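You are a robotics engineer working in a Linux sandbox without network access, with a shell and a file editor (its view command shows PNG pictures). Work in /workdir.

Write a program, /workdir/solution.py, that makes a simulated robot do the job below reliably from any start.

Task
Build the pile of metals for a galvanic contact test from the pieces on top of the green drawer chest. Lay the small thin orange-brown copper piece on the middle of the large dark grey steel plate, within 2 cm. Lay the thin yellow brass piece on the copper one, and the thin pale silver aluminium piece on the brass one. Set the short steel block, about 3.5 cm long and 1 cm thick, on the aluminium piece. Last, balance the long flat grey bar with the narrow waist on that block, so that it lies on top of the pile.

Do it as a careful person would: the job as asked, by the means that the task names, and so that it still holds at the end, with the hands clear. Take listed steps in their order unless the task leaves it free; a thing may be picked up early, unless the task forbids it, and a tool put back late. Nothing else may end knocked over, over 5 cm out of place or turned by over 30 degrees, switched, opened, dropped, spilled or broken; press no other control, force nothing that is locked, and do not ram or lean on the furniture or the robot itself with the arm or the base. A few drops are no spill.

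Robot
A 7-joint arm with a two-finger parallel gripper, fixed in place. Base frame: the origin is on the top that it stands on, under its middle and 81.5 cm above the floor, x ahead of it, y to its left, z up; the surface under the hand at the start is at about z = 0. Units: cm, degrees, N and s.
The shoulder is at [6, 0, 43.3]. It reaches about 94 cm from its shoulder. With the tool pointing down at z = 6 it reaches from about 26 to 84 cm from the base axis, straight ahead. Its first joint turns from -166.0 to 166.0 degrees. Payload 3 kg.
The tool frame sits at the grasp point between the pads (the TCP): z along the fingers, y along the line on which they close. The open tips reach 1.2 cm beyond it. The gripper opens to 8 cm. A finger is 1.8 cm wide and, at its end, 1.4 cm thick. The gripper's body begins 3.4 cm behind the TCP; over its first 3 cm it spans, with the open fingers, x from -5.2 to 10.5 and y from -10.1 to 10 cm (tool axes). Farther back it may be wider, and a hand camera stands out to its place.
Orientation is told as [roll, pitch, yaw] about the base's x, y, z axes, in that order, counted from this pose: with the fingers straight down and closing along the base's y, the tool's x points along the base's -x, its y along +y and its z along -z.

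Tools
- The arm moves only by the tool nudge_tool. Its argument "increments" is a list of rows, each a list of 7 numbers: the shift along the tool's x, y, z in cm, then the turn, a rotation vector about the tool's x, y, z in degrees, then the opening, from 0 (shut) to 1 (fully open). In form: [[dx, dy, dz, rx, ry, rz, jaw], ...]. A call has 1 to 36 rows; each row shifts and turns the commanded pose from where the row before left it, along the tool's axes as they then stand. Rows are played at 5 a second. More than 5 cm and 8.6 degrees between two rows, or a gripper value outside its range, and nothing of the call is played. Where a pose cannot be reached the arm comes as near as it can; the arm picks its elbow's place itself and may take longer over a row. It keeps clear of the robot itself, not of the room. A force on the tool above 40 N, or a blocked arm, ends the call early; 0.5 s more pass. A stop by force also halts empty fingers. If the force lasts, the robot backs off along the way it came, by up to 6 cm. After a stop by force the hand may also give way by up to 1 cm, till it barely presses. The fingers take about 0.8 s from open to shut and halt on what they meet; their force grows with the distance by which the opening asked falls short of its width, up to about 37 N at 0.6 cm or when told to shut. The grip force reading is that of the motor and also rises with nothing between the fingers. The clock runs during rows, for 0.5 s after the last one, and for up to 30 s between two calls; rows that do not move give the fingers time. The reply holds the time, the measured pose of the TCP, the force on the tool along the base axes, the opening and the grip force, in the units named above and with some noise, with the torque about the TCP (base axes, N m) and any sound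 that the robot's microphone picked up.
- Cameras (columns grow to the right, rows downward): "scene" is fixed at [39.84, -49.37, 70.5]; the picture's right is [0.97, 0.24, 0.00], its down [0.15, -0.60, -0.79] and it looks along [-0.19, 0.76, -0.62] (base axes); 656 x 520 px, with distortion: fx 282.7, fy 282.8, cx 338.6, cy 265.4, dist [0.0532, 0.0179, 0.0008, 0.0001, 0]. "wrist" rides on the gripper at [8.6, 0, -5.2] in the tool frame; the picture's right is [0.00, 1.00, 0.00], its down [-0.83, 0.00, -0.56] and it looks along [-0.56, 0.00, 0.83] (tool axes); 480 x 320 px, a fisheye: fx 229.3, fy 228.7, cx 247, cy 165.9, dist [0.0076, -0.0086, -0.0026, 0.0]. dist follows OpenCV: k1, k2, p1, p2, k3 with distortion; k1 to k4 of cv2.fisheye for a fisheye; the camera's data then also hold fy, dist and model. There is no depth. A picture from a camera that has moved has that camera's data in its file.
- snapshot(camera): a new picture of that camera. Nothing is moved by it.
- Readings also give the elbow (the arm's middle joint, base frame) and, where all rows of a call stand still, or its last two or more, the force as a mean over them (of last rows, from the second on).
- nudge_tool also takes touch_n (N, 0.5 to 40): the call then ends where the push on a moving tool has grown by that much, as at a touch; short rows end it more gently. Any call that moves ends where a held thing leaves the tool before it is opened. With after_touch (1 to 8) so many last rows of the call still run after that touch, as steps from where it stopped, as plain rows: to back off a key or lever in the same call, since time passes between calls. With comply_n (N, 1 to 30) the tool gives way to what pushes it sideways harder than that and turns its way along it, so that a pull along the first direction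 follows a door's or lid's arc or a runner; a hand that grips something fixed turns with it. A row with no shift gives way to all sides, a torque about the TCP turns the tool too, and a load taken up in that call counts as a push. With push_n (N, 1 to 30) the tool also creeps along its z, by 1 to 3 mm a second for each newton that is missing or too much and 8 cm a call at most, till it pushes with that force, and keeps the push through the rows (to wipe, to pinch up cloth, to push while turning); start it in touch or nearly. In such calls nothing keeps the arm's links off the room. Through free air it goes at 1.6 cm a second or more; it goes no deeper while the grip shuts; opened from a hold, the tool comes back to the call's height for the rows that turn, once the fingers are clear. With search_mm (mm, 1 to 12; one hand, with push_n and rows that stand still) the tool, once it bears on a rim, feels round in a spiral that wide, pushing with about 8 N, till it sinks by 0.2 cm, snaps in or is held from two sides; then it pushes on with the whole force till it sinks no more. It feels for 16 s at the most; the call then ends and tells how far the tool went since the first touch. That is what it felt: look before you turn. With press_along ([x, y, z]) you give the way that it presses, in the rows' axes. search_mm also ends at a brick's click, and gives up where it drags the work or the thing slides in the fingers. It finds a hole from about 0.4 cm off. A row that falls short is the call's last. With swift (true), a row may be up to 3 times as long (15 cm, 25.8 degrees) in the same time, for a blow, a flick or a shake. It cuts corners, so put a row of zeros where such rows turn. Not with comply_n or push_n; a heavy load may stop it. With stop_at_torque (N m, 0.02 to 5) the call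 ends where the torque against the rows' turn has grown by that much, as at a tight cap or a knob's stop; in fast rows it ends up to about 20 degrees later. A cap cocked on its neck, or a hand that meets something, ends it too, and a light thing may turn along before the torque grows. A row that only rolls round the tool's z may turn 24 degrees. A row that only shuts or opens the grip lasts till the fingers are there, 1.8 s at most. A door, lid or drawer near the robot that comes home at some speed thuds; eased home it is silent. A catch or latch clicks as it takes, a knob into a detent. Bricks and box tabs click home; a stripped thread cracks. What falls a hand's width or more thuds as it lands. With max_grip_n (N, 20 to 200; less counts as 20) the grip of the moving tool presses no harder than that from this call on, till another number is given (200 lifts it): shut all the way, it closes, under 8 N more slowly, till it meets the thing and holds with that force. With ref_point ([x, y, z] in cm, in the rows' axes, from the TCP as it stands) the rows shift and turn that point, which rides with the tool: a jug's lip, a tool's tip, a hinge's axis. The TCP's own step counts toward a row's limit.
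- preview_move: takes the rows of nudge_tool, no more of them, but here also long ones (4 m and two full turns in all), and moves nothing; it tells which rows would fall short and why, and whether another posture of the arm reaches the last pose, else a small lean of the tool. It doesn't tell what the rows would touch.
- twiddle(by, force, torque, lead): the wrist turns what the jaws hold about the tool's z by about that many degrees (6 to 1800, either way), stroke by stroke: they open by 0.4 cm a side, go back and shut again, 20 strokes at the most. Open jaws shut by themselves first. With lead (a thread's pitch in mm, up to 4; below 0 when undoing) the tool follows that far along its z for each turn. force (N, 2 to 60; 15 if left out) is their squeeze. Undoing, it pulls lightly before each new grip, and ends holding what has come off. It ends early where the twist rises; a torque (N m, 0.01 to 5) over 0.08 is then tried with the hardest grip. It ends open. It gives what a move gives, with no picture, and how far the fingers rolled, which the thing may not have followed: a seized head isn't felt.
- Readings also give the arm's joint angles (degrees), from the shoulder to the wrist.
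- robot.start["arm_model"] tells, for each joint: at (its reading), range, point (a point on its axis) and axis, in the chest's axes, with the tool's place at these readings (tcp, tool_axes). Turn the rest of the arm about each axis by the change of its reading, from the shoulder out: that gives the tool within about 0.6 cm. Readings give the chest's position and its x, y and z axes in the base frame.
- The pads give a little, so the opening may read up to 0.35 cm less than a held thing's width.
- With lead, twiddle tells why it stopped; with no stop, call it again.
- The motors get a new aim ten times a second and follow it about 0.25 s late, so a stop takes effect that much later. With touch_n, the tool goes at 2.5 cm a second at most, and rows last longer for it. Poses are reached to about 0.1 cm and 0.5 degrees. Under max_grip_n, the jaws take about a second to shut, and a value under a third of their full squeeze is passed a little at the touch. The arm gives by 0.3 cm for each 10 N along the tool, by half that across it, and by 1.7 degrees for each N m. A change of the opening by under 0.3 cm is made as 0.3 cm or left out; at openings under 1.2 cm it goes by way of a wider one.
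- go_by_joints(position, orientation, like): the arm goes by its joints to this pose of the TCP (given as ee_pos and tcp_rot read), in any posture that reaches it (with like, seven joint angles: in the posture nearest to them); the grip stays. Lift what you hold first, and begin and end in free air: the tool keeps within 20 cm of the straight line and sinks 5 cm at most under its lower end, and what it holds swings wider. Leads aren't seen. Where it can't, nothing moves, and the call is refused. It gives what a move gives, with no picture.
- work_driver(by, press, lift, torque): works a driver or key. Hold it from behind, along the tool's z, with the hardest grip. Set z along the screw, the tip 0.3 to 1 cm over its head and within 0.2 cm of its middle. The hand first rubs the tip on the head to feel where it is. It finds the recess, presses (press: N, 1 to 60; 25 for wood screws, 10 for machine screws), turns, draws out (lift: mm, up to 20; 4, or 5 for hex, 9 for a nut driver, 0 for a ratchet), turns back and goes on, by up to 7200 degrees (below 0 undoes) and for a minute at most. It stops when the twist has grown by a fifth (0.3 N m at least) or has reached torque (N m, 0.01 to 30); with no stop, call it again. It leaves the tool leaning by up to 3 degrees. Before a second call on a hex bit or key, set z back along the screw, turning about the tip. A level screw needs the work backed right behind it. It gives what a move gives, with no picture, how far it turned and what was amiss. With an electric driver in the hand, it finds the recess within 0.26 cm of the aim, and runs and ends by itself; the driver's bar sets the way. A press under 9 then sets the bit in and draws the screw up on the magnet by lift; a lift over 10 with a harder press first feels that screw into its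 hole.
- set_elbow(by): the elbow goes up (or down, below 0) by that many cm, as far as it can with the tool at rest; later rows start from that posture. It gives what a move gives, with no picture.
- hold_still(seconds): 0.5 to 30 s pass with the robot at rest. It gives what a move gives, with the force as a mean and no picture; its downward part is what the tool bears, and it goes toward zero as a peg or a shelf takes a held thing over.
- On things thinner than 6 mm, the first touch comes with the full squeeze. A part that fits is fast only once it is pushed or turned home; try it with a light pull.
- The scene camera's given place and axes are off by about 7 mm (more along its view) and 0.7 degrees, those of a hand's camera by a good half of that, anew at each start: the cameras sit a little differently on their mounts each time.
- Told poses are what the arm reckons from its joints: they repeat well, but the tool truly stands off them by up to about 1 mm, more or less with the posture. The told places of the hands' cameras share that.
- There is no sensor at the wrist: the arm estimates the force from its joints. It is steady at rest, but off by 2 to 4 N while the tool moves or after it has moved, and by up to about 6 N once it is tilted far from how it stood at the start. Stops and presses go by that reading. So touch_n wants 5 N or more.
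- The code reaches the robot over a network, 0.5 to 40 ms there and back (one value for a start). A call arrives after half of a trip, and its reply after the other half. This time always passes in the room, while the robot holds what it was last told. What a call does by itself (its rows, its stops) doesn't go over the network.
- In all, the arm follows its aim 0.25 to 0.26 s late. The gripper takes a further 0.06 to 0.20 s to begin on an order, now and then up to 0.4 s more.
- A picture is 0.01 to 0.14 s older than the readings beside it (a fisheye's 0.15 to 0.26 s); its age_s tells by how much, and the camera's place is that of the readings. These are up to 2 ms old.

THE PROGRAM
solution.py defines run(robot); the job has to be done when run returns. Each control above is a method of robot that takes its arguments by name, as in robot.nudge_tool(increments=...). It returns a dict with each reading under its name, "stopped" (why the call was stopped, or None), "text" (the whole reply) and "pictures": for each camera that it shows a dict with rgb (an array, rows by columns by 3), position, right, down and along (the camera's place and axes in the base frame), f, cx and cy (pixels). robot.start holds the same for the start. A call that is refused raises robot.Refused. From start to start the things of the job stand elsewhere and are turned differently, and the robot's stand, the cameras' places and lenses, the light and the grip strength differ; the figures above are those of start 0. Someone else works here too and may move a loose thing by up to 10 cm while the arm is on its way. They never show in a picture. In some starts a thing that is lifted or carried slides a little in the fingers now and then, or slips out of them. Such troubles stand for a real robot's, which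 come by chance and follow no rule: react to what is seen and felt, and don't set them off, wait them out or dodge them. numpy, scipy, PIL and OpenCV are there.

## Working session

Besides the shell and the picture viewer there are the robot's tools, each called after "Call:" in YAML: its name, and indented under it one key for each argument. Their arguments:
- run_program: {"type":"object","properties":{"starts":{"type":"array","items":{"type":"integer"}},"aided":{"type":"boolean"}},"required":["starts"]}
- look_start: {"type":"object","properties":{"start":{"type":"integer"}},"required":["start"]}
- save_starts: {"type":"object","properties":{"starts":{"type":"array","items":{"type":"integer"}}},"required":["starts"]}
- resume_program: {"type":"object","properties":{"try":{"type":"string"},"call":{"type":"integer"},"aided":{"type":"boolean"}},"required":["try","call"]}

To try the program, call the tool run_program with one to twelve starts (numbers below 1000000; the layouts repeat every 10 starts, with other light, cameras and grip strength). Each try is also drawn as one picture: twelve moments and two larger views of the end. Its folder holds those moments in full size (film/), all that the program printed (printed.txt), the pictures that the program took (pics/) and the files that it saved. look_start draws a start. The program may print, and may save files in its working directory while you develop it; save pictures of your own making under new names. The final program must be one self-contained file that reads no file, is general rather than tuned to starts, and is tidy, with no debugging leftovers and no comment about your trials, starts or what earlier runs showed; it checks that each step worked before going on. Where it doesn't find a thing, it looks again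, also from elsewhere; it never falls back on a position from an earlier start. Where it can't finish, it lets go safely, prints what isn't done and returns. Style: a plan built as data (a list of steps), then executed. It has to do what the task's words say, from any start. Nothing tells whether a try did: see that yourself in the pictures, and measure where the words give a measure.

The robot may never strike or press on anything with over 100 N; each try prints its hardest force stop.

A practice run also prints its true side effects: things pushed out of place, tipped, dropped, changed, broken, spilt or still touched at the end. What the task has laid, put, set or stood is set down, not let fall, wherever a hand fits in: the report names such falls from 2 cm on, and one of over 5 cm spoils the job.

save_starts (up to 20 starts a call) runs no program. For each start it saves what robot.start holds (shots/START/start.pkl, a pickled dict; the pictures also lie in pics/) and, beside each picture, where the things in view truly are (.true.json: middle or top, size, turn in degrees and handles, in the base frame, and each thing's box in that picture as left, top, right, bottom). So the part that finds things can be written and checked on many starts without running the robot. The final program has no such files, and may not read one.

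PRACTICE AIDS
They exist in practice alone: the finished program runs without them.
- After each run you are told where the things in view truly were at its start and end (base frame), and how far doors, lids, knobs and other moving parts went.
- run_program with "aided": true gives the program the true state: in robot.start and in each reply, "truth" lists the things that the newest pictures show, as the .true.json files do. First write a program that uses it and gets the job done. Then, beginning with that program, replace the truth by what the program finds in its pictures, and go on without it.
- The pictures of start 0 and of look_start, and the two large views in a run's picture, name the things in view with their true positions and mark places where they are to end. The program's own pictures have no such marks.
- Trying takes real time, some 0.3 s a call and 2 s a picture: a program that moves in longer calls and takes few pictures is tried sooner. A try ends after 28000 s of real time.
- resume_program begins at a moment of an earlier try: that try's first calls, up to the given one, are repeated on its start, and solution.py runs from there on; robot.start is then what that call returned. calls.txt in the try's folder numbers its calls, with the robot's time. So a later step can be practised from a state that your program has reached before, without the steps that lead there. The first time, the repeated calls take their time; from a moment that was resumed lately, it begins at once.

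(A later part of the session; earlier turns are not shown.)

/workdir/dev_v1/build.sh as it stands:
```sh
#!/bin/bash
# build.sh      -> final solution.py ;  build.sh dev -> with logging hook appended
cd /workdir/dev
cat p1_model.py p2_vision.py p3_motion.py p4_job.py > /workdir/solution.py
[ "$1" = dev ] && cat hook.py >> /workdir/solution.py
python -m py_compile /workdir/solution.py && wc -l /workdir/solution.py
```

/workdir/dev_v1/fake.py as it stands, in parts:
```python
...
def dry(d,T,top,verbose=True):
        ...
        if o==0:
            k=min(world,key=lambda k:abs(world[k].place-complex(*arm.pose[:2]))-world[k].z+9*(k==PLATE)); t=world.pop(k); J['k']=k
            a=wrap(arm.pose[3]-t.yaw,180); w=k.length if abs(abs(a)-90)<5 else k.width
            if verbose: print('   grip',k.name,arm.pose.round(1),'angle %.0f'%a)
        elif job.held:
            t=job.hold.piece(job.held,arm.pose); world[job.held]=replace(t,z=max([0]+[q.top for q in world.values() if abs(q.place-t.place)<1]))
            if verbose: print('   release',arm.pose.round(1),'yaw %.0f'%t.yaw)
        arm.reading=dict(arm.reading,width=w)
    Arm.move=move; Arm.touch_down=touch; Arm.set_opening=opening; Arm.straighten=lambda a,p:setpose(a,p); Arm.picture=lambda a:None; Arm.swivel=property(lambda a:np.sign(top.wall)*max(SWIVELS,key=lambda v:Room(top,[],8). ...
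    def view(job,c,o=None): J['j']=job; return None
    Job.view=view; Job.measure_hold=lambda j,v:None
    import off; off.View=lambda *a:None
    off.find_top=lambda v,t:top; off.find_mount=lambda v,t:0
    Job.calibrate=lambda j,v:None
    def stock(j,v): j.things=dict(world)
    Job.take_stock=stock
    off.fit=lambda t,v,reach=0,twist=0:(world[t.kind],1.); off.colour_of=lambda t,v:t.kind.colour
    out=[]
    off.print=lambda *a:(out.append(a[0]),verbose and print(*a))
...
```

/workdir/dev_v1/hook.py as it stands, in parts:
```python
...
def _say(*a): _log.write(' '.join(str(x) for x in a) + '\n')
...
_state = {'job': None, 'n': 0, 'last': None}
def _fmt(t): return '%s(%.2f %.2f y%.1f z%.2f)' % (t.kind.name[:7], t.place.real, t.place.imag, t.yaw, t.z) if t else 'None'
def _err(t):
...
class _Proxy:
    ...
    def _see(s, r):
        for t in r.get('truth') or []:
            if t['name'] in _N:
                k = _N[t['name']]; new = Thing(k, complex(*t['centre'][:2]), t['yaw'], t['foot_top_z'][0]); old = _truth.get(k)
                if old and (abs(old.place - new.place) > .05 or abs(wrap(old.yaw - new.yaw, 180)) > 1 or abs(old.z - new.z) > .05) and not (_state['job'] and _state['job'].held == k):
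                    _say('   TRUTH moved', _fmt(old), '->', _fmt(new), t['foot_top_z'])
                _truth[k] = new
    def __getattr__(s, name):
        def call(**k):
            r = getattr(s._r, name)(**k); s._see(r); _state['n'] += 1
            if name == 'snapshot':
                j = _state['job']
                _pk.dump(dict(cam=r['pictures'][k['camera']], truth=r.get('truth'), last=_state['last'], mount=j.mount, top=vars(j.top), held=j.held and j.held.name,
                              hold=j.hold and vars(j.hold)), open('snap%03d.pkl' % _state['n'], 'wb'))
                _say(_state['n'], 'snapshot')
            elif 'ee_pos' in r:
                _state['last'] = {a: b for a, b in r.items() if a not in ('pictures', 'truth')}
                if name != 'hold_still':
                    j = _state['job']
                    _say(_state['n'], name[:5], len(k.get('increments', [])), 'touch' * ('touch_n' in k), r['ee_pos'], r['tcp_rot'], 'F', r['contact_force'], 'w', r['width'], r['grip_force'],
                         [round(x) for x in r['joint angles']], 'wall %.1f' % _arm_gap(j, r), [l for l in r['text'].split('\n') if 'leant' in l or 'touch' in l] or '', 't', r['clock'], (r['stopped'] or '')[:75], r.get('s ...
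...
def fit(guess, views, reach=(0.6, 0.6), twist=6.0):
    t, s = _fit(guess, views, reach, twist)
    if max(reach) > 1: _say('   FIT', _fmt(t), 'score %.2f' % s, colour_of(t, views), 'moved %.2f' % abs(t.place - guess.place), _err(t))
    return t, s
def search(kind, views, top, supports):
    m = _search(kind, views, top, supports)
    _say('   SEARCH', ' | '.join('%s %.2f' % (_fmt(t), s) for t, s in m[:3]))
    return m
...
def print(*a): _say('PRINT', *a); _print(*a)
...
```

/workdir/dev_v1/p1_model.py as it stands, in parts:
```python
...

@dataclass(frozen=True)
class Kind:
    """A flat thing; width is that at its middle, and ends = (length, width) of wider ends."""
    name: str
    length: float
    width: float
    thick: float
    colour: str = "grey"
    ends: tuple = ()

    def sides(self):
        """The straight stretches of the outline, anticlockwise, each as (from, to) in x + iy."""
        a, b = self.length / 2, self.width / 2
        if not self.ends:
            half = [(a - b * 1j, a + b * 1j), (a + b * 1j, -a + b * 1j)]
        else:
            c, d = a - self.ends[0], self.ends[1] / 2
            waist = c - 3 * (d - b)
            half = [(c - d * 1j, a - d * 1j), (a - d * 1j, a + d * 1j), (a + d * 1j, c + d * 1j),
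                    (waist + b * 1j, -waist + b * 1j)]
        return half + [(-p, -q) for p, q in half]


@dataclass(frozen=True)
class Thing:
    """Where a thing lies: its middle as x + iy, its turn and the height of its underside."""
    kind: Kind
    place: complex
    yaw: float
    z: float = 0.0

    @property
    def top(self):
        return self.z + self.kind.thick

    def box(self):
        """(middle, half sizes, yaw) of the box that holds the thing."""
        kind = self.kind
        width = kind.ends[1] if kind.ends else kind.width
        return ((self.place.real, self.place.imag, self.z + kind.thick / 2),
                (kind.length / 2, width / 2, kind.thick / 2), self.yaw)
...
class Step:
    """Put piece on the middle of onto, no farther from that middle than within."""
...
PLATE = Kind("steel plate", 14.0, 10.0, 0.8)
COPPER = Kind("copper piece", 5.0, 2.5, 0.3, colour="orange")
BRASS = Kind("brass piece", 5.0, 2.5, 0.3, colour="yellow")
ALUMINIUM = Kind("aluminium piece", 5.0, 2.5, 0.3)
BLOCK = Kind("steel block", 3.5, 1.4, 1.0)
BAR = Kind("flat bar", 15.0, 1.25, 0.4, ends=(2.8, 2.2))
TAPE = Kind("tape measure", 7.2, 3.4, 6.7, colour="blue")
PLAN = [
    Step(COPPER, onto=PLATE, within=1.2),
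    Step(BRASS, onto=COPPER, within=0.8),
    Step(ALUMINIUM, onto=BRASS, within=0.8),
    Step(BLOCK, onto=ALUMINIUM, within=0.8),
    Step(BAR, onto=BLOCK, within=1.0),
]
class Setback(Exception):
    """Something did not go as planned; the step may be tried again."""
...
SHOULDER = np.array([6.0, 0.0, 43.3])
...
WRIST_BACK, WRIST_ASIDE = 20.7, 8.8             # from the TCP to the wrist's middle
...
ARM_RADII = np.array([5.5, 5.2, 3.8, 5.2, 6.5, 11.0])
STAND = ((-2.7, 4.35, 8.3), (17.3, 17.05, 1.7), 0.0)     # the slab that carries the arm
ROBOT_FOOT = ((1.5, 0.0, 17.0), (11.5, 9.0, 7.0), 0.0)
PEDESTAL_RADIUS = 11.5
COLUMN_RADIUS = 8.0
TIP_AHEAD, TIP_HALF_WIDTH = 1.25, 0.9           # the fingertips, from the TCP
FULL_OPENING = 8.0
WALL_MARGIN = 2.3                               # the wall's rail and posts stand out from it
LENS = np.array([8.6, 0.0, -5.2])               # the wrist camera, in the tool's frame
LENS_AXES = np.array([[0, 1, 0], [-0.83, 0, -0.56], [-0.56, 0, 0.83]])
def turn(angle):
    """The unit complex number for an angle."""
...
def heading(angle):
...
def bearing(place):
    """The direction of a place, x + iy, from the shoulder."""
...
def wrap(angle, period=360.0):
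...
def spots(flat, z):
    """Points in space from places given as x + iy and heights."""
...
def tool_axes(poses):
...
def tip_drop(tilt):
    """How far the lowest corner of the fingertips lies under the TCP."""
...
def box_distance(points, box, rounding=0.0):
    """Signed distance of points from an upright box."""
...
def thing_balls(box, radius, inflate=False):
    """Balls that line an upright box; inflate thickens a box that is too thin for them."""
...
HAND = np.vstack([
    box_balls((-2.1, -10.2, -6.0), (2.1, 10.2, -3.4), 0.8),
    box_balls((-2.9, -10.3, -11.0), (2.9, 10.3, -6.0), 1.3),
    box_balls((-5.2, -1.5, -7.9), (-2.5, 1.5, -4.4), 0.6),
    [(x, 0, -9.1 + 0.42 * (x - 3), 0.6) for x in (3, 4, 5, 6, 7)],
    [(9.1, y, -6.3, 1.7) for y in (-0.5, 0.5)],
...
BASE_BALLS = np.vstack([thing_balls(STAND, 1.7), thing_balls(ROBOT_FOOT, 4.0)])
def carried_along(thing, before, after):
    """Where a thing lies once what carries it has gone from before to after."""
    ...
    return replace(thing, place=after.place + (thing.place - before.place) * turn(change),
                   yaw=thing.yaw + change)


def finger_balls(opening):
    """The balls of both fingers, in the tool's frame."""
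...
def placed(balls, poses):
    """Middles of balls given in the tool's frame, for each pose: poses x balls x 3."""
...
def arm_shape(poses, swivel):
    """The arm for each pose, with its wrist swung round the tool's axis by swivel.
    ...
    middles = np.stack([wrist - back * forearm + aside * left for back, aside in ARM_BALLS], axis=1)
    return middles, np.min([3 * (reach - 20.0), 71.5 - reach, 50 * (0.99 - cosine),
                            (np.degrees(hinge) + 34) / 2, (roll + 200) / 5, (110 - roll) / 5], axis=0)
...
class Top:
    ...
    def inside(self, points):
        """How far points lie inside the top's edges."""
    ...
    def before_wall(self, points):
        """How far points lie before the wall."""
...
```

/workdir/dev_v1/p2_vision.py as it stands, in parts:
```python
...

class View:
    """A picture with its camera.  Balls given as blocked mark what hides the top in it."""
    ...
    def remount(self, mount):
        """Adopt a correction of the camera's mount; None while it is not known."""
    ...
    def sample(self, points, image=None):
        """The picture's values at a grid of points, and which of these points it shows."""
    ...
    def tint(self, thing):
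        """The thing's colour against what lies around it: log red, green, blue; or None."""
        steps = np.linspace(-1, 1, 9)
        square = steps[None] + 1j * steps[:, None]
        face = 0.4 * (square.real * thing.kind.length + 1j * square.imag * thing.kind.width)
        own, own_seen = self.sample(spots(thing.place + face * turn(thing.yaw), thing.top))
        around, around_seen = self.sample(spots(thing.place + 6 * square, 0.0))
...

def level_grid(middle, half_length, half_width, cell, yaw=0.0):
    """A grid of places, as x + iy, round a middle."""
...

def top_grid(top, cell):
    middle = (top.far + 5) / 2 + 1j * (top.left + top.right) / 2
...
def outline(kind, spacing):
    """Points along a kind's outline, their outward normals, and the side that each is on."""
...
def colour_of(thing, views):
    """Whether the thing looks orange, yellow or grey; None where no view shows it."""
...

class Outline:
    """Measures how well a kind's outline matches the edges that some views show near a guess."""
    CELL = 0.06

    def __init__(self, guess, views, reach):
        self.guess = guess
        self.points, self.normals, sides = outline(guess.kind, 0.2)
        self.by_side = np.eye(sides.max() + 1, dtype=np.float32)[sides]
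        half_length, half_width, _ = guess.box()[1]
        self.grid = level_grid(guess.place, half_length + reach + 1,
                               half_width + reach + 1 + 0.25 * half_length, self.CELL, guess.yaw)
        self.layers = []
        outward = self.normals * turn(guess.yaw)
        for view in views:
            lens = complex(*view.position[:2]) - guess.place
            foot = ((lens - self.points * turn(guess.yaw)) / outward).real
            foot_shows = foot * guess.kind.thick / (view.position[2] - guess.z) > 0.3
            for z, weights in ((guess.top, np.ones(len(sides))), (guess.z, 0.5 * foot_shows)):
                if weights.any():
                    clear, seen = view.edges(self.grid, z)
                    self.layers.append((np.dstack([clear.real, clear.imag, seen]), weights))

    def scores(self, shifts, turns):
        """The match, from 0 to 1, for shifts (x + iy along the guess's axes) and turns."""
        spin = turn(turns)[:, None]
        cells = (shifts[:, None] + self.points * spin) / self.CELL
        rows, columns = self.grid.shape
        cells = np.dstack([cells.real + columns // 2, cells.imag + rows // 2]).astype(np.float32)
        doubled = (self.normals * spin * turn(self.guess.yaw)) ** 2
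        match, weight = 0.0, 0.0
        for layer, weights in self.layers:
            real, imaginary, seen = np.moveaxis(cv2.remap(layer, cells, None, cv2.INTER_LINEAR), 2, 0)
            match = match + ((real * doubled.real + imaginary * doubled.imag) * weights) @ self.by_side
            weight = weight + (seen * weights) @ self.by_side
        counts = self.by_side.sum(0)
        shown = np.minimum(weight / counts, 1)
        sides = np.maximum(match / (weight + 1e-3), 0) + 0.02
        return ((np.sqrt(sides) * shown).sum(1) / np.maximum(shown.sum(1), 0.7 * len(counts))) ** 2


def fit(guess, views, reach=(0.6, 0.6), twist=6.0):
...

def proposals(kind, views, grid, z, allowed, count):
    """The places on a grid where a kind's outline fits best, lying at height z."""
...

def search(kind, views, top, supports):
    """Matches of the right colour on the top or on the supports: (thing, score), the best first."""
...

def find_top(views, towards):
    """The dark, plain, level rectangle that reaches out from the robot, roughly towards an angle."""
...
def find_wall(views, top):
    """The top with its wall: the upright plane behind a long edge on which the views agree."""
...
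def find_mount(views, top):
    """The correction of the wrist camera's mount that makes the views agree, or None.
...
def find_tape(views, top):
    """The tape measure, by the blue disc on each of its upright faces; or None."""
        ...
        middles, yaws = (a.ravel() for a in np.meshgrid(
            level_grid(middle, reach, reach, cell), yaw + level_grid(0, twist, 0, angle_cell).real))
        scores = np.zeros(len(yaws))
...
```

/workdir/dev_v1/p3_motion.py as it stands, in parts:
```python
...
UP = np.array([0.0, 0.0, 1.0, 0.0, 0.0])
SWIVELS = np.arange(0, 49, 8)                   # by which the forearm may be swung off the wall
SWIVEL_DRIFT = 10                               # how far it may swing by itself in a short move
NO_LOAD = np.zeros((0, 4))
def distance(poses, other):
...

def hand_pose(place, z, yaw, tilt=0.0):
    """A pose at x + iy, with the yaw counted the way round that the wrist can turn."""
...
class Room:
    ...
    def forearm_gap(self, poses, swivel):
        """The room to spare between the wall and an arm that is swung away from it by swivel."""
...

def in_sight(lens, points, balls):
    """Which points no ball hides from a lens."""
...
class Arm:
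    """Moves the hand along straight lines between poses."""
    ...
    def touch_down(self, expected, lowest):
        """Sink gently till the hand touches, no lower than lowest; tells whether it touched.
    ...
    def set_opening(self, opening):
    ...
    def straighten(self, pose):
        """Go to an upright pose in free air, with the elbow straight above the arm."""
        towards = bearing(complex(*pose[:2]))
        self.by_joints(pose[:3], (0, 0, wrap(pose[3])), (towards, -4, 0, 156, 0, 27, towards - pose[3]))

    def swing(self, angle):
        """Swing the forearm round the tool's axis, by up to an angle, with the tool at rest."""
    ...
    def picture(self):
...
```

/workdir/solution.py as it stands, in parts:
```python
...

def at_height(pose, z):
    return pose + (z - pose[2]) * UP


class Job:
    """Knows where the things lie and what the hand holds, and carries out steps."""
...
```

```bash
cd /workdir/dev; python - <<'E'
import re
def sub(path, old, new):
    s=open(path).read(); assert s.count(old)==1,(path,old,s.count(old)); open(path,'w').write(s.replace(old,new))
# ---------------- model
s=open('p1_model.py').read()
a=s.index('@dataclass(frozen=True)\nclass Kind'); b=s.index('@dataclass(frozen=True)\nclass Step')
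s=s[:a]+'''@dataclass(frozen=True)
class Kind:
    """A flat thing; width is that at its middle, and ends = (length, width) of wider ends."""
    name: str
    length: float
    width: float
    thick: float
    colour: str = "grey"
    ends: tuple = ()

    @property
    def end_width(self):
        return self.ends[1] if self.ends else self.width

    def sides(self):
        """The straight stretches of the outline, anticlockwise, each as (from, to) in x + iy."""
        a, b, d = self.length / 2, self.width / 2, self.end_width / 2
        if not self.ends:
            half = [(a - b * 1j, a + b * 1j), (a + b * 1j, -a + b * 1j)]
        else:
            c = a - self.ends[0]
            waist = c - 3 * (d - b)
            half = [(c - d * 1j, a - d * 1j), (a - d * 1j, a + d * 1j), (a + d * 1j, c + d * 1j),
                    (waist + b * 1j, -waist + b * 1j)]
        return half + [(-p, -q) for p, q in half]


@dataclass(frozen=True)
class Thing:
    """Where a thing lies: its middle as x + iy, its turn and the height of its underside there.

    A thing that leans on another has a slope: its rise per cm along x + i that along y.
    """
    kind: Kind
    place: complex
    yaw: float
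    z: float = 0.0
    slope: complex = 0j

    @property
    def sag(self):
        """How far its lowest corner lies under z."""
        slope = self.slope * turn(-self.yaw)
        return (abs(slope.real) * self.kind.length + abs(slope.imag) * self.kind.end_width) / 2

    @property
    def top(self):
        return self.z + self.kind.thick + self.sag

    def face(self, points):
        """Places and heights on the upper face, for points given as along + i across."""
        flat = points * turn(self.yaw)
        rise = (flat * np.conj(self.slope)).real
        return self.place + flat - rise * self.slope / 2, self.z + self.kind.thick + rise

    def box(self):
        """(middle, half sizes, yaw) of the upright box that holds the thing."""
        kind = self.kind
        return ((self.place.real, self.place.imag, self.z + kind.thick / 2),
                (kind.length / 2, kind.end_width / 2, kind.thick / 2 + self.sag), self.yaw)

    def beside(self, places):
        """How far places lie beside the thing, seen from above."""
        return box_distance(spots(places, self.z), self.box())


'''+s[b:]
open('p1_model.py','w').write(s)
sub('p1_model.py','3 * (reach - 20.0)','3 * (reach - 21.6)')
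sub('p1_model.py','''within=1.2),
    Step(BRASS, onto=COPPER, within=0.8),
    Step(ALUMINIUM, onto=BRASS, within=0.8),
    Step(BLOCK, onto=ALUMINIUM, within=0.8),
    Step(BAR, onto=BLOCK, within=1.0),''','''within=1.2),
    Step(BRASS, onto=COPPER, within=0.6),
    Step(ALUMINIUM, onto=BRASS, within=0.6),
    Step(BLOCK, onto=ALUMINIUM, within=0.6),
    Step(BAR, onto=BLOCK, within=0.7),''')
sub('p1_model.py','''yaw=thing.yaw + change)''','''yaw=thing.yaw + change, slope=thing.slope * turn(change))''')

# ---------------- vision
sub('p2_vision.py','''        own, own_seen = self.sample(spots(thing.place + face * turn(thing.yaw), thing.top))''','''        own, own_seen = self.sample(spots(*thing.face(face)))''')
s=open('p2_vision.py').read()
a=s.index('class Outline:'); b=s.index('def proposals(')
s=s[:a]+'''class Outline:
    """Measures how well a kind's outline matches the edges that some views show near a guess."""
    CELL = 0.06

    def __init__(self, guess, views, reach):
        kind = guess.kind
        self.guess, self.level = guess, guess.z + kind.thick
        self.points, self.normals, sides = outline(kind, 0.2)
        self.by_side = np.eye(sides.max() + 1, dtype=np.float32)[sides]
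        reach += 1 + kind.thick + guess.sag
        self.grid = level_grid(guess.place, kind.length / 2 + reach,
                               kind.end_width / 2 + reach + kind.length / 8, self.CELL, guess.yaw)
        self.layers = []
        for view in views:
            clear, seen = view.edges(self.grid, self.level)
            edges = np.dstack([clear.real, clear.imag, seen])
            lens, height = complex(*view.position[:2]), view.position[2] - self.level
            outside = (((lens - guess.place) * turn(-guess.yaw) - self.points) / self.normals).real
            foot_shows = outside * kind.thick / (height + kind.thick) > 0.3
            for depth, weights in ((0.0, np.ones(len(sides))), (kind.thick, 0.5 * foot_shows)):
                if weights.any() and seen.any():
                    self.layers.append((edges, lens, height, depth, weights.astype(np.float32)))

    def changed(self, along, across, twist, rise=0.0, slope_along=0.0, slope_across=0.0):
        """The guess with some changes along its own axes, which may be columns of numbers."""
        guess, axes = self.guess, turn(self.guess.yaw)
        return Thing(guess.kind, guess.place + (along + 1j * across) * axes, guess.yaw + twist,
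                     guess.z + rise, guess.slope + (slope_along + 1j * slope_across) * axes)

    def scores(self, trials):
        """The match, from 0 to 1, for each row of changes to the guess."""
        things = self.changed(*trials.T[..., None])
        places, heights = things.face(self.points)
        to_cells = turn(-self.guess.yaw) / self.CELL
        cells = ((places - self.guess.place) * to_cells).astype(np.complex64)
        rises = (heights - self.level).astype(np.float32)
        doubled = ((self.normals * turn(things.yaw)) ** 2).astype(np.complex64)
        middle = complex(self.grid.shape[1] // 2, self.grid.shape[0] // 2)
        match, weight = np.zeros((2, *cells.shape), np.float32)
        for edges, lens, height, depth, weights in self.layers:
            lens = complex((lens - self.guess.place) * to_cells)
            at = middle + lens + (cells - lens) / (1 - (rises - depth) / float(height))
            real, imaginary, seen = cv2.split(cv2.remap(edges, np.dstack([at.real, at.imag]), None,
                                                        cv2.INTER_LINEAR))
            match += (real * doubled.real + imaginary * doubled.imag) * weights
            weight += seen * weights
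        match, weight, counts = match @ self.by_side, weight @ self.by_side, self.by_side.sum(0)
        shown = np.minimum(weight / counts, 1)
        sides = np.maximum(match / (weight + 1e-3), 0) + 0.02
        return ((np.sqrt(sides) * shown).sum(1) / np.maximum(shown.sum(1), 0.7 * len(counts))) ** 2


def fit(guess, views, reach=(0.6, 0.6), twist=6.0):
    """The best match within reach (along, across) and twist of a guess: (thing, score)."""
    matcher = Outline(guess, views, max(reach))
    best, spans = np.zeros(3), np.array([*reach, twist])
    cells = np.array([0.14, 0.14, min(4.0, 24 / guess.kind.length)])
    for _ in range(3):
        trials = best + np.array(list(itertools.product(*map(steps, spans, cells))))
        scores = np.concatenate([matcher.scores(trials[first:first + 4000])
                                 for first in range(0, len(trials), 4000)])
        best, spans, cells = trials[scores.argmax()], cells, cells / 3
    return matcher.changed(*best), float(scores.max())


def fit_leaning(guess, views):
    """The best match near a guess for a thing at any height and slope: (thing, score)."""
    matcher = Outline(guess, views, 2.5)
    random = np.random.default_rng(0)
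    slopes = np.array([0.15, 0.15 if guess.kind.width > 2 else 0.05])
    trials = random.normal(0, (0.4, 0.4, 4.0, 0.5, *slopes), (3000, 6))
    for _ in range(10):
        scores = matcher.scores(trials)
        best = trials[np.argsort(0.002 * np.square(trials[:, 4:] / slopes).sum(1) - scores)[:100]]
        trials = np.vstack([best, random.multivariate_normal(best.mean(0), 2 * np.cov(best.T), 1200)])
    return matcher.changed(*best[0]), float(matcher.scores(best[:1])[0])


'''+s[b:]
a=s.index('def search('); b=s.index('def find_top(')
s=s[:a]+'''def level_guesses(kind, views, top, supports):
    """Where a kind of thing may lie flat: on the top, and then on each of the supports."""
    grid = top_grid(top, 0.15)
    allowed = top.inside(spots(grid, 0.0)) > -1
    for support in supports:
        allowed &= support.beside(grid) > 0
    yield from proposals(kind, views, grid, 0.0, allowed, 6)
    for support in supports:
        grid = grid_round(support, kind.length / 2 + 1)
        yield from proposals(kind, views, grid, support.top, support.beside(grid) < 0.3, 2)


def leaning_guesses(kind, views, support):
    """Where a kind of thing may lean on a support or on what lies there, by each view alone."""
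    grid = grid_round(support, kind.length + 1)
    allowed = support.beside(grid) < kind.length / 2
    guesses = [guess for view in views
               for guess in proposals(kind, [view], grid, support.top, allowed, 2)]
    return guesses


def search(kind, views, top, supports, hints=()):
    """Matches of the right colour, as (thing, score), the best first."""
    matches = []
    for guess in itertools.chain(hints, level_guesses(kind, views, top, supports)):
        thing, score = fit(guess, views)
        if colour_of(thing, views) == kind.colour:
            matches.append((thing, score))
            if score > CERTAIN + 0.1 and guess in hints:
                break
    return sorted(matches, key=lambda match: -match[1])


'''+s[b:]
a=s.index('def level_grid('); b=s.index('def top_grid(')
s=s[:a]+'''def steps(reach, cell):
    """Numbers from -reach to reach, a cell apart."""
    return np.arange(-round(reach / cell), round(reach / cell) + 1) * cell


def level_grid(middle, half_length, half_width, cell, yaw=0.0):
    """A grid of places, as x + iy, round a middle."""
    return middle + (steps(half_length, cell) + 1j * steps(half_width, cell)[:, None]) * turn(yaw)


def grid_round(thing, reach):
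    return level_grid(thing.place, thing.kind.length / 2 + reach, thing.kind.end_width / 2 + reach,
                      0.15, thing.yaw)


'''+s[b:]
s=s.replace('''        steps = np.linspace(-1, 1, 9)
        square = steps[None] + 1j * steps[:, None]
''','''        square = level_grid(0j, 1, 1, 0.25)
''').replace('yaw + level_grid(0, twist, 0, angle_cell).real))','yaw + steps(twist, angle_cell)))')
s=s.replace('''class View:''','''CERTAIN = 0.5           # the score from which an outline counts as found in the survey,
LIKELY = 0.36           # and that from which it does so in a close look


class View:''',1)
open('p2_vision.py','w').write(s)

# ---------------- motion
s=open('p3_motion.py').read()
s=s.replace("SWIVELS = np.arange(0, 49, 8)   ","SWIVELS = np.arange(0, 51, 10)  ")
a=s.index('@dataclass(frozen=True)\nclass Hold'); b=s.index('def in_sight(')
s=s[:a]+'''@dataclass(frozen=True)
class Hold:
    """How the hand stands to a piece.

    It is turned by angle against the piece and leans by tilt.  The piece's middle lies at offset
    (ahead + i left) from the TCP, its underside lies lower by height, and it measures span
    between the fingers.  An awkward hold is only good for bringing the piece out into the open.
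    """
    angle: float
    tilt: float
    offset: complex
    height: float
    span: float
    opening: float
    awkward: bool

    def pose(self, piece):
        yaw = piece.yaw + self.angle
        pads = (np.array([0.5j, -0.5j]) * self.span - self.offset) * turn(self.angle)
        places, heights = piece.face(pads)
        floor = max(heights.min() - piece.kind.thick, piece.z - piece.sag, 0.0)
        return hand_pose(places.mean(), floor + self.height, yaw, self.tilt)

    def piece(self, kind, pose):
        place = complex(*pose[:2]) + self.offset * turn(pose[3])
        return Thing(kind, place, pose[3] - self.angle, pose[2] - self.height)

    def load(self, kind):
        """The balls of the held piece, in the tool's frame."""
        pose = np.array([0, 0, 0, 0, self.tilt])
        balls = thing_balls(self.piece(kind, pose).box(), 0.3, inflate=True)
        return np.c_[balls[:, :3] @ tool_axes(pose), balls[:, 3]]


def holds_for(kind):
    """All the ways to take a kind of piece, as (cost, hold), the plainest first."""
    holds = []
    for angle, skew, tilt, shift, play in itertools.product(
            (0, 180, 90, 270), (0, 15, -15, 25, -25, 35, -35, 42, -42),
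            (0, 8, -8, 16, -16, 30, 40, 48), (0, 1, -1, 2, -2), (1.0, 0.5)):
        lengthwise, by_its_end = angle % 180 != 0, abs(shift) == 2
        span, run = (kind.length, kind.width) if lengthwise else (
            kind.end_width if by_its_end else kind.width, kind.length)
        span = span * turn(skew).real + min(run, 5.0) * abs(turn(skew).imag)
        if span + 2 * play <= FULL_OPENING and not (by_its_end and skew):
            along = shift * (0.21 * run if by_its_end else min(run / 4, 1.2))
            lowest_corner = TIP_AHEAD * turn(tilt).imag - np.sign(tilt) * 0.5 * turn(tilt).real
            awkward = bool(skew) or abs(tilt) > 25 or by_its_end
            hold = Hold(angle + skew, tilt, along * turn(-skew) - lowest_corner, tip_drop(tilt),
                        span, span + 2 * play, awkward)
            holds.append((4 * lengthwise + 0.5 * abs(skew) + 0.7 * abs(tilt) + 5 * abs(shift)
                          + 8 * (1 - play) + 30 * awkward, hold))
    return sorted(holds, key=lambda option: option[0])


class Room:
    """What the hand, with its opening and its load, has to keep clear of."""

    def __init__(self, top, things, opening, load=NO_LOAD):
        self.top, self.things = top, things
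        self.balls = np.vstack([load, finger_balls(opening), HAND])
        self.boxes = [(STAND, 0.55), (ROBOT_FOOT, 1.5)] + [
            (thing.box(), 0.8 if thing.kind == TAPE else 0.2) for thing in things]

    def forearm_gaps(self, poses, swivels):
        """The room to spare between the arm and the wall: poses x swivels."""
        drifted = np.add.outer(swivels, (-SWIVEL_DRIFT, SWIVEL_DRIFT)).ravel()
        middles, _ = arm_shape(poses.repeat(len(drifted), 0), np.tile(drifted, len(poses)))
        gaps = self.top.before_wall(middles) - ARM_RADII - WALL_MARGIN
        return gaps.reshape(len(poses), len(swivels), -1).min(2)

    def gaps(self, poses):
        """For each pose, the room to spare from each obstacle and limit; below 0 is too little."""
        poses, swivels = np.atleast_2d(poses), np.sign(self.top.wall) * SWIVELS
        off_wall = np.minimum(self.forearm_gaps(poses, swivels), 1.0)
        arm, joint_room = arm_shape(poses, swivels[off_wall.argmax(1)])
        points = np.concatenate([placed(self.balls, poses), arm[:, :3]], axis=1)
        radii = np.concatenate([self.balls[:, 3], ARM_RADII[:3]])
        places, heights = points[..., 0] + 1j * points[..., 1], points[..., 2]
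        gaps = [box_distance(points, box) - margin for box, margin in self.boxes] + [
            self.top.before_wall(points) - WALL_MARGIN, abs(places - SHOULDER[0]) - COLUMN_RADIUS,
            np.maximum(abs(places) - PEDESTAL_RADIUS, heights - STAND[0][2])]
        over_top = (heights - radii)[:, len(self.balls) - len(HAND):].min(1) - 0.6
        return np.column_stack([(gap - radii).min(1) for gap in gaps]
                               + [over_top, off_wall.max(1), joint_room])

    def gap(self, *poses):
        """The least room to spare on straight ways through some poses."""
        return min(self.gaps(np.linspace(start, end, int(distance(start, end) / 0.5) + 1, False)).min()
                   for start, end in zip(poses, poses[1:] + poses[-1:]))

    def route(self, start, goal, headroom):
        """Poses that lead from start to goal, no more than headroom above the higher of them."""
        ends, top = np.array([start, goal]), self.top
        low = [10, top.right + 5, *(ends.min(0)[2:] - (0, 60, 0))]
        high = [top.far - 5, top.left - 5, *(ends.max(0)[2:] + (headroom, 60, 0))]
        for spare, widening in ((0.6, 0.15), (0.0, 0.0)):
            corridor = Corridor(self, ends, spare, widening)
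            random = np.random.default_rng(0)
            trees, aim = [[[start]], [[goal]]], goal
            for _ in range(250):
                paths = []
                for tree in trees:
                    path = min(tree, key=lambda branch: distance(branch[-1], aim))
                    aim = corridor.advance(path[-1], aim)
                    paths.append(path + [aim])
                    tree += [paths[-1]] * bool(distance(path[-1], aim) > 0)
                if distance(paths[0][-1], paths[1][-1]) == 0:
                    path = paths[0] + paths[1][-2::-1]
                    return corridor.shortened(path if path[0] is start else path[::-1])
                trees.reverse()
                aim = random.uniform(low, high)
                aim[:2] = spots(complex(*aim[:2]) * turn(top.yaw), 0.0)[:2]
                aim += (trees[0][0][0] - aim) * random.choice([0, 0.5, 0.8])
        raise Setback("there is no free way for the hand")

    def way_in(self, pose):
        """The roomiest way down to a pose: from above, aslant or nearly level; (gap, poses)."""
        ways = [(pose + (*(back * heading(pose[3])), rise, 0, 0), pose + 0.45 * UP, pose)
                for back, rise in ((0, 3.0), (3.0, 3.0), (4.0, 1.2), (5.0, 0.5))]
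        return max(((self.gap(*way), way) for way in ways), key=lambda option: min(option[0], 0.2))

    def lookouts(self, thing, near):
        """Free poses from which the wrist camera shows a thing well, the best and nearest first."""
        heights = thing.top + thing.kind.length / 4 + np.array([6.0, 10.0])
        poses = np.array([hand_pose(thing.place - (ahead + 1j * aside) * turn(near[3] + change), z,
                                    near[3] + change)
                          for change in (0, 20, -20, 45, -45, 90, -90, 135, -135, 180)
                          for ahead in (-3, 0, 4, 9) for aside in (0, 5, -5, 8, -8) for z in heights])
        poses = poses[self.gaps(poses).min(1) > 0.5]
        points = spots(*thing.face(outline(thing.kind, 5.0)[0]))
        tall = np.vstack([BASE_BALLS] + [thing_balls(other.box(), 1.7) for other in self.things
                                         if other.kind == TAPE])
        costs = []
        for pose in poses:
            in_tool = (points - pose[:3]) @ tool_axes(pose)
            right, down, along = ((in_tool - LENS) @ LENS_AXES.T).T
            shown = ((abs(right) < 1.1 * along) & (abs(down) < 0.7 * along)
                     & in_sight(LENS, in_tool, self.balls)
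                     & in_sight(pose[:3] + tool_axes(pose) @ LENS, points, tall))
            costs.append(distance(pose, at_height(near, heights[0])) + 80 * (1 - shown.mean()))
        return poses[np.argsort(costs)]


class Corridor:
    """The free part of a room between two ends, which may themselves be tight.

    The gaps have to widen with the distance from the ends, till there is so much to spare.
    """

    def __init__(self, room, ends, spare, widening):
        self.room, self.ends, self.spare, self.widening = room, ends, spare, widening
        self.end_gaps = room.gaps(ends) - 0.08

    def advance(self, start, end):
        """How far the hand gets on the straight way from start to end."""
        poses = np.linspace(start, end, int(distance(start, end) / 0.5) + 2)
        for first in range(1, len(poses), 16):
            some = poses[first:first + 16]
            least = self.end_gaps + self.widening * distance(some[:, None], self.ends)[..., None]
            too_near = (self.room.gaps(some) < np.minimum(least.min(1), self.spare)).any(1)
            if too_near.any():
                return poses[max(first + too_near.argmax() - 2, 0)]
        return end

    def shortened(self, path):
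        """The turning points of a path with its corners cut, without its start."""
        ahead = [pose for start, end in zip(path, path[1:])
                 for pose in np.linspace(start, end, int(distance(start, end) / 5) + 2)[1:]]
        route = path[:1]
        while ahead:
            last = next((n for n in range(len(ahead) - 1, 0, -1)
                         if self.advance(route[-1], ahead[n]) is ahead[n]), 0)
            route.append(ahead[last])
            ahead = ahead[last + 1:]
        return route[1:]


'''+s[b:]
s=s.replace('''def hand_pose(''','''def at_height(pose, z):
    return pose + (z - pose[2]) * UP


def hand_pose(''',1)
s=s.replace("(towards, -4, 0, 156, 0, 27, towards - pose[3])","(towards, 16, 0, 131, 0, 35, towards - pose[3])")
open('p3_motion.py','w').write(s)
E
cat > p4_job.py <<'E'


# ---------------------------------------------------------------- the job

CARRY_HEIGHT = 3.6      # of a carried piece's underside: just over the pile
TRAVEL_HEIGHT = 13.0    # of the empty hand
ROUNDS = 60             # how often the job may be taken up anew
SURVEY = [(0.0, 6, -90), (1.0, 6, -90), (0.9, 0, 0), (0.0, 0, 0),      # (share of the way out,
          (0.0, -8, 90), (1.0, -6, 90), (0.7, 0, 180), (-0.1, 0, 180)]  # place across, yaw)


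class Job:
    """Knows where the things lie and what the hand holds, and carries out steps."""

    def __init__(self, robot):
        self.arm = Arm(robot)
        self.mount = None
        self.things = {}
        self.held, self.hold = None, None
        self.failures = Counter()
        self.surveys = 0
        pictures, elbow = robot.start["pictures"], np.array(robot.start["elbow"])
        joints = [SHOULDER * (1, 1, 0.4), SHOULDER, elbow, self.arm.pose[:3] + (0, 0, WRIST_BACK)]
        links = np.array([(*point, 8.0) for start, end in zip(joints, joints[1:])
                          for point in np.linspace(start, end, 6)])
        self.top = find_top([self.view(pictures["wrist"]), self.view(pictures["scene"], links)],
                            bearing(complex(*self.arm.pose[:2])))

    # ---- getting about

    def room(self, opening, load=NO_LOAD, above=-1.0, without=None):
        """The obstacles that reach above a height."""
        return Room(self.top, [thing for kind, thing in self.things.items()
                               if thing.top > above + 0.1 and kind != without], opening, load)

    def slipped(self):
        return self.held and self.arm.width < 0.55 * self.held.width

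    def check_grip(self):
        if self.slipped():
            raise Setback(f"the {self.held.name} slipped out of the fingers")

    def move(self, goal, pace):
        self.arm.move(goal, pace)
        self.check_grip()

    def travel(self, goal):
        """Bring the empty hand to a goal, high above the things."""
        room, start = self.room(self.arm.width), self.arm.pose
        stops = []
        if distance(at_height(start, goal[2]), goal) > 6:
            stops = [at_height(pose, TRAVEL_HEIGHT) for pose in (start, goal)
                     if pose[2] < TRAVEL_HEIGHT - 1
                     and room.gap(pose, at_height(pose, TRAVEL_HEIGHT)) > min(room.gap(pose), 0) - 0.1]
        for stop in stops + [goal]:
            for pose in room.route(self.arm.pose, stop, headroom=8):
                self.glide(room, pose, 2.0 if pose[2] < TRAVEL_HEIGHT - 1 else 4.0)

    def carry(self, target):
        """Bring the held piece over a target: low, and round the other pieces where it can be."""
        start, goal = self.arm.pose, self.hold.pose(replace(target, z=CARRY_HEIGHT))
        load = self.hold.load(self.held)
        room = self.room(self.arm.width, load)
        loose = [replace(thing, z=CARRY_HEIGHT) for thing in room.things
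                 if thing.z == 0 and thing.kind not in (PLATE, TAPE)]
        try:
            route = Room(self.top, room.things + loose, self.arm.width, load).route(start, goal, 0)
        except Setback:
            route = room.route(start, goal, headroom=0)
        for pose in route:
            self.glide(room, pose, 2.0)

    def glide(self, room, goal, pace):
        """Move straight to a goal; near the wall in stages, keeping the forearm off it."""
        stages = np.linspace(self.arm.pose, goal, int(distance(self.arm.pose, goal) / 6) + 2)[1:]
        roomy = room.forearm_gaps(stages, self.arm.swivel + np.array([-20, 20])).min(1) > 0
        for stage in stages[max(np.logical_and.accumulate(roomy).sum() - 1, 0):]:
            self.swing_clear(room, stage)
            self.move(stage, pace)

    def swing_clear(self, room, pose):
        """Swing the forearm till it will be clear of the wall at a pose nearby."""
        changes = np.array([0, 10, -10, 20, -20, 30, -30, 45, -45, 60, -60])
        for _ in range(6):
            here, there = room.forearm_gaps(np.array([self.arm.pose, pose]), self.arm.swivel + changes)
            change = changes[np.minimum(there, -0.2).argmax()]
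            if change == 0:
                break
            self.arm.swing(18 * np.sign(change))
        if there[0] < min(here[0], -1.0) - 0.1:
            raise Setback("the forearm does not get clear of the wall")

    def over_top(self, share, across, z, yaw):
        """A pose over the top's middle line, a share of the way out to its far end."""
        along = 45 + share * np.clip(self.top.far - 62, 5, 25)
        place = (along + 1j * ((self.top.left + self.top.right) / 2 + across)) * turn(self.top.yaw)
        return hand_pose(place, z, bearing(place) + np.clip(yaw - bearing(place), -100, 188))

    def go_home(self, yaw):
        """Bring the empty hand high over the middle of the top, and straighten the arm there."""
        self.travel(self.over_top(0.5, 0, 24, self.arm.pose[3]))
        if self.arm.opening < FULL_OPENING:
            self.arm.set_opening(FULL_OPENING)
        self.arm.straighten(self.over_top(0.5, 0, 24, yaw))

    # ---- looking

    def view(self, camera, others=NO_LOAD):
        """A picture just taken, with what the hand, the base and other balls hide left out."""
        balls = np.vstack([finger_balls(self.arm.width), HAND])
        hand = np.c_[placed(balls, self.arm.pose)[0], balls[:, 3]]
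        return View(camera, np.vstack([hand, BASE_BALLS, others]), self.mount)

    def survey(self):
        """Look over the whole top, from other places each time, and note where the things lie."""
        z, change = ((24, 0), (21, 15), (26, -15))[self.surveys % 3]
        self.surveys += 1
        poses = [self.over_top(share, across, z, self.top.yaw + yaw + change)
                 for share, across, yaw in SURVEY]
        self.go_home(poses[0][3])
        views = []
        for pose in poses:
            self.travel(pose)
            views.append(self.view(self.arm.picture()))
        if self.mount is None:
            self.calibrate(views)
        self.take_stock(views)

    def calibrate(self, views):
        mount = find_mount(views, self.top)
        if mount is None:
            raise Setback("the small pieces are not to be seen")
        for view in views:
            view.remount(mount)
        top = find_wall(views, find_top(views, self.top.yaw))
        if top is None:
            raise Setback("the wall behind the chest is not to be seen")
        self.mount, self.top = mount, top

    def take_stock(self, views):
        """Find all things anew, from the top of the pile down; what is covered is still there."""
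        tape = find_tape(views, self.top)
        if tape:
            self.things[TAPE] = tape
        before = self.things.get(PLATE)
        self.find(PLATE, views, supports=[])
        plate = self.known(PLATE)
        if before and abs(plate.place - before.place) > 0.5:
            self.things.update({kind: carried_along(thing, before, plate)
                                for kind, thing in self.things.items() if thing.z > 0})
        found = []
        for kind in (step.piece for step in reversed(PLAN)):
            old = self.things.get(kind)
            if not (old and any(thing.z > old.z + 0.1 and thing.beside(old.place) < 0.3
                                for thing in found)):
                self.find(kind, views, [thing for thing in self.things.values()
                                        if thing.kind not in (kind, TAPE) and not thing.slope])
            found += [self.things[kind]] if kind in self.things else []

    def find(self, kind, views, supports):
        """Bring a thing's place up to date from a survey.  Faint matches get a closer look."""
        old = self.things.get(kind)
        for thing, score in search(kind, views, self.top, supports, [old] if old else [])[:4]:
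            if score < CERTAIN and not (old and abs(thing.place - old.place) < 0.5):
                if old and score < LIKELY:
                    return
                near = hand_pose(thing.place, thing.z, bearing(thing.place) + 180)
                thing = self.inspect(thing, near)
            if thing:
                self.things[kind] = thing
                return

    def inspect(self, thing, near):
        """Look closely at a thing, from near a pose and then from elsewhere; None if it is gone."""
        lookouts = self.room(self.arm.width).lookouts(thing, near)
        for _ in range(2):
            if len(lookouts) == 0:
                break
            self.travel(lookouts[0])
            views = [self.view(self.arm.picture())]
            found, score = fit(thing, views, reach=(1.5, 1.5), twist=8)
            if score > LIKELY and colour_of(found, views) == thing.kind.colour:
                if thing.z > 0:
                    self.check_plate(views)
                return found
            lookouts = lookouts[abs(lookouts[:, 3] - lookouts[0, 3]) > 40]
        return None

    def confirm(self, kind, near):
        """Bring the place of a thing up to date by a close look."""
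        thing = self.inspect(self.known(kind), near)
        if thing is None:
            del self.things[kind]
            raise Setback(f"the {kind.name} is no longer where it was")
        self.things[kind] = thing
        return thing

    def check_plate(self, views):
        for plate, score in search(PLATE, views, self.top, [], [self.known(PLATE)])[:1]:
            if score > CERTAIN and abs(plate.place - self.things[PLATE].place) > 0.7:
                raise Setback(f"the {PLATE.name} has been moved")

    def check_load(self):
        """See whether the held piece has slid in the fingers, and the plate is where it was."""
        camera, pose = self.arm.picture(), self.arm.pose
        self.check_grip()
        expected = self.hold.piece(self.held, pose)
        along_pads = (0.15, 1.2) if self.hold.angle % 180 else (2.0, 0.15)
        piece, score = fit(expected, [View(camera, BASE_BALLS, self.mount)], along_pads, twist=2)
        if score > CERTAIN and abs(piece.place - expected.place) > 0.35:
            offset = (piece.place - complex(*pose[:2])) * turn(-pose[3])
            self.hold = replace(self.hold, offset=offset)
        self.check_plate([self.view(camera, thing_balls(piece.box(), 0.3, inflate=True))])

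    def known(self, kind):
        if kind not in self.things:
            raise Setback(f"the {kind.name} is not to be seen")
        return self.things[kind]

    def holds_good(self, step):
        """Whether a step's piece lies flat on the middle of its support."""
        piece, support = self.things.get(step.piece), self.things.get(step.onto)
        return bool(piece and support and not piece.slope and abs(piece.z - support.top) < 0.1
                    and abs(piece.place - support.place) < step.within)

    def steps_left(self):
        return list(itertools.dropwhile(self.holds_good, PLAN))

    # ---- choosing

    def choose_hold(self, piece, support):
        """The best way to take a piece that is to go on a support: (hold, way in)."""
        best_cost, best = np.inf, None
        for cost, hold in holds_for(piece.kind):
            if cost >= best_cost:
                break
            hold, pose = replace(hold, awkward=hold.awkward or bool(piece.slope)), hold.pose(piece)
            floor = pose[2] - hold.height
            room = self.room(hold.opening, above=floor)
            shut = self.room(hold.span, above=floor, without=piece.kind)
            if room.gap(pose) < 0 or shut.gap(pose) < 0:
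                continue
            gap, way = room.way_in(pose)
            if gap < 0:
                continue
            cost += 8 * max(0.6 - gap, 0) + 0.005 * abs(pose[3] - bearing(piece.place) - 45)
            cost += 6 * max(self.failures[piece.kind, hold.angle % 180, hold.tilt] - 1, 0)
            if support and not hold.awkward:
                cost += self.choose_target(piece.kind, hold, support, least_gap=0.1)[0]
            if cost < best_cost:
                best_cost, best = cost, (hold, way)
        if best is None:
            raise Setback(f"the hand does not fit at the {piece.kind.name}")
        return best

    def clearance(self, target, hold):
        """The room to spare when a held piece is brought down to a target and let go."""
        room = self.room(hold.opening, hold.load(target.kind), above=target.z, without=target.kind)
        return room.gap(hold.pose(replace(target, z=CARRY_HEIGHT)), hold.pose(target))

    def choose_target(self, kind, hold, support, least_gap):
        """Where a held piece is to lie on its support, best along it: (cost, target or None)."""
        along = self.pile_yaw(support) if support.kind == PLATE else support.yaw
        best = 30.0, None
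        for (cost, change), flip in itertools.product(
                ((0, 0), (6, 15), (6, -15), (8, 90), (12, 45), (12, -45)), (0, 180)):
            if cost < best[0]:
                target = Thing(kind, support.place, wrap(along + change + flip), support.top)
                gap, yaw = self.clearance(target, hold), hold.pose(target)[3]
                cost += 4 * max(1 - gap, 0) + 0.005 * abs(yaw - bearing(target.place) - 45)
                if gap > least_gap and cost < best[0]:
                    best = cost, target
        return best

    def target_on(self, support):
        target = self.choose_target(self.held, self.hold, support, least_gap=-0.1)[1]
        if self.hold.awkward or target is None:
            raise Setback(f"the {self.held.name} needs a better grip")
        return target

    def pile_yaw(self, plate):
        """The direction for the pile that leaves the hand and the bar most room."""
        hold = holds_for(BAR)[0][1]
        return max((plate.yaw + change for change in (0, 90, 20, -20, 70, -70, 45, -45)),
                   key=lambda yaw: min(2.0, max(
                       self.clearance(Thing(BAR, plate.place, yaw + flip, plate.top + 1.5), hold)
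                       for flip in (0, 180))))

    def free_spot(self):
        """The nearest place on the top where the held piece lies in the open."""
        pose, places = self.arm.pose, top_grid(self.top, 2.0).ravel()
        spare = np.min([self.top.inside(spots(places, 0.0)) - 4]
                       + [thing.beside(places) - 2.5 for thing in self.things.values()], axis=0)
        places = places[spare > self.held.length / 2]
        room = self.room(FULL_OPENING)
        for place in places[np.argsort(abs(places - complex(*pose[:2])))]:
            around = [hand_pose(place, TIP_AHEAD, bearing(place) + yaw) for yaw in range(-45, 136, 45)]
            if room.gaps(around).min() > 0.5:
                for change in (0, 30, -30, 60, -60, 90, -90):
                    target = Thing(self.held, place, pose[3] + change - self.hold.angle)
                    if self.clearance(target, self.hold) > 0:
                        return target
        raise Setback(f"there is no free spot for the {self.held.name}")

    # ---- handling

    def pick_up(self, kind, support=None):
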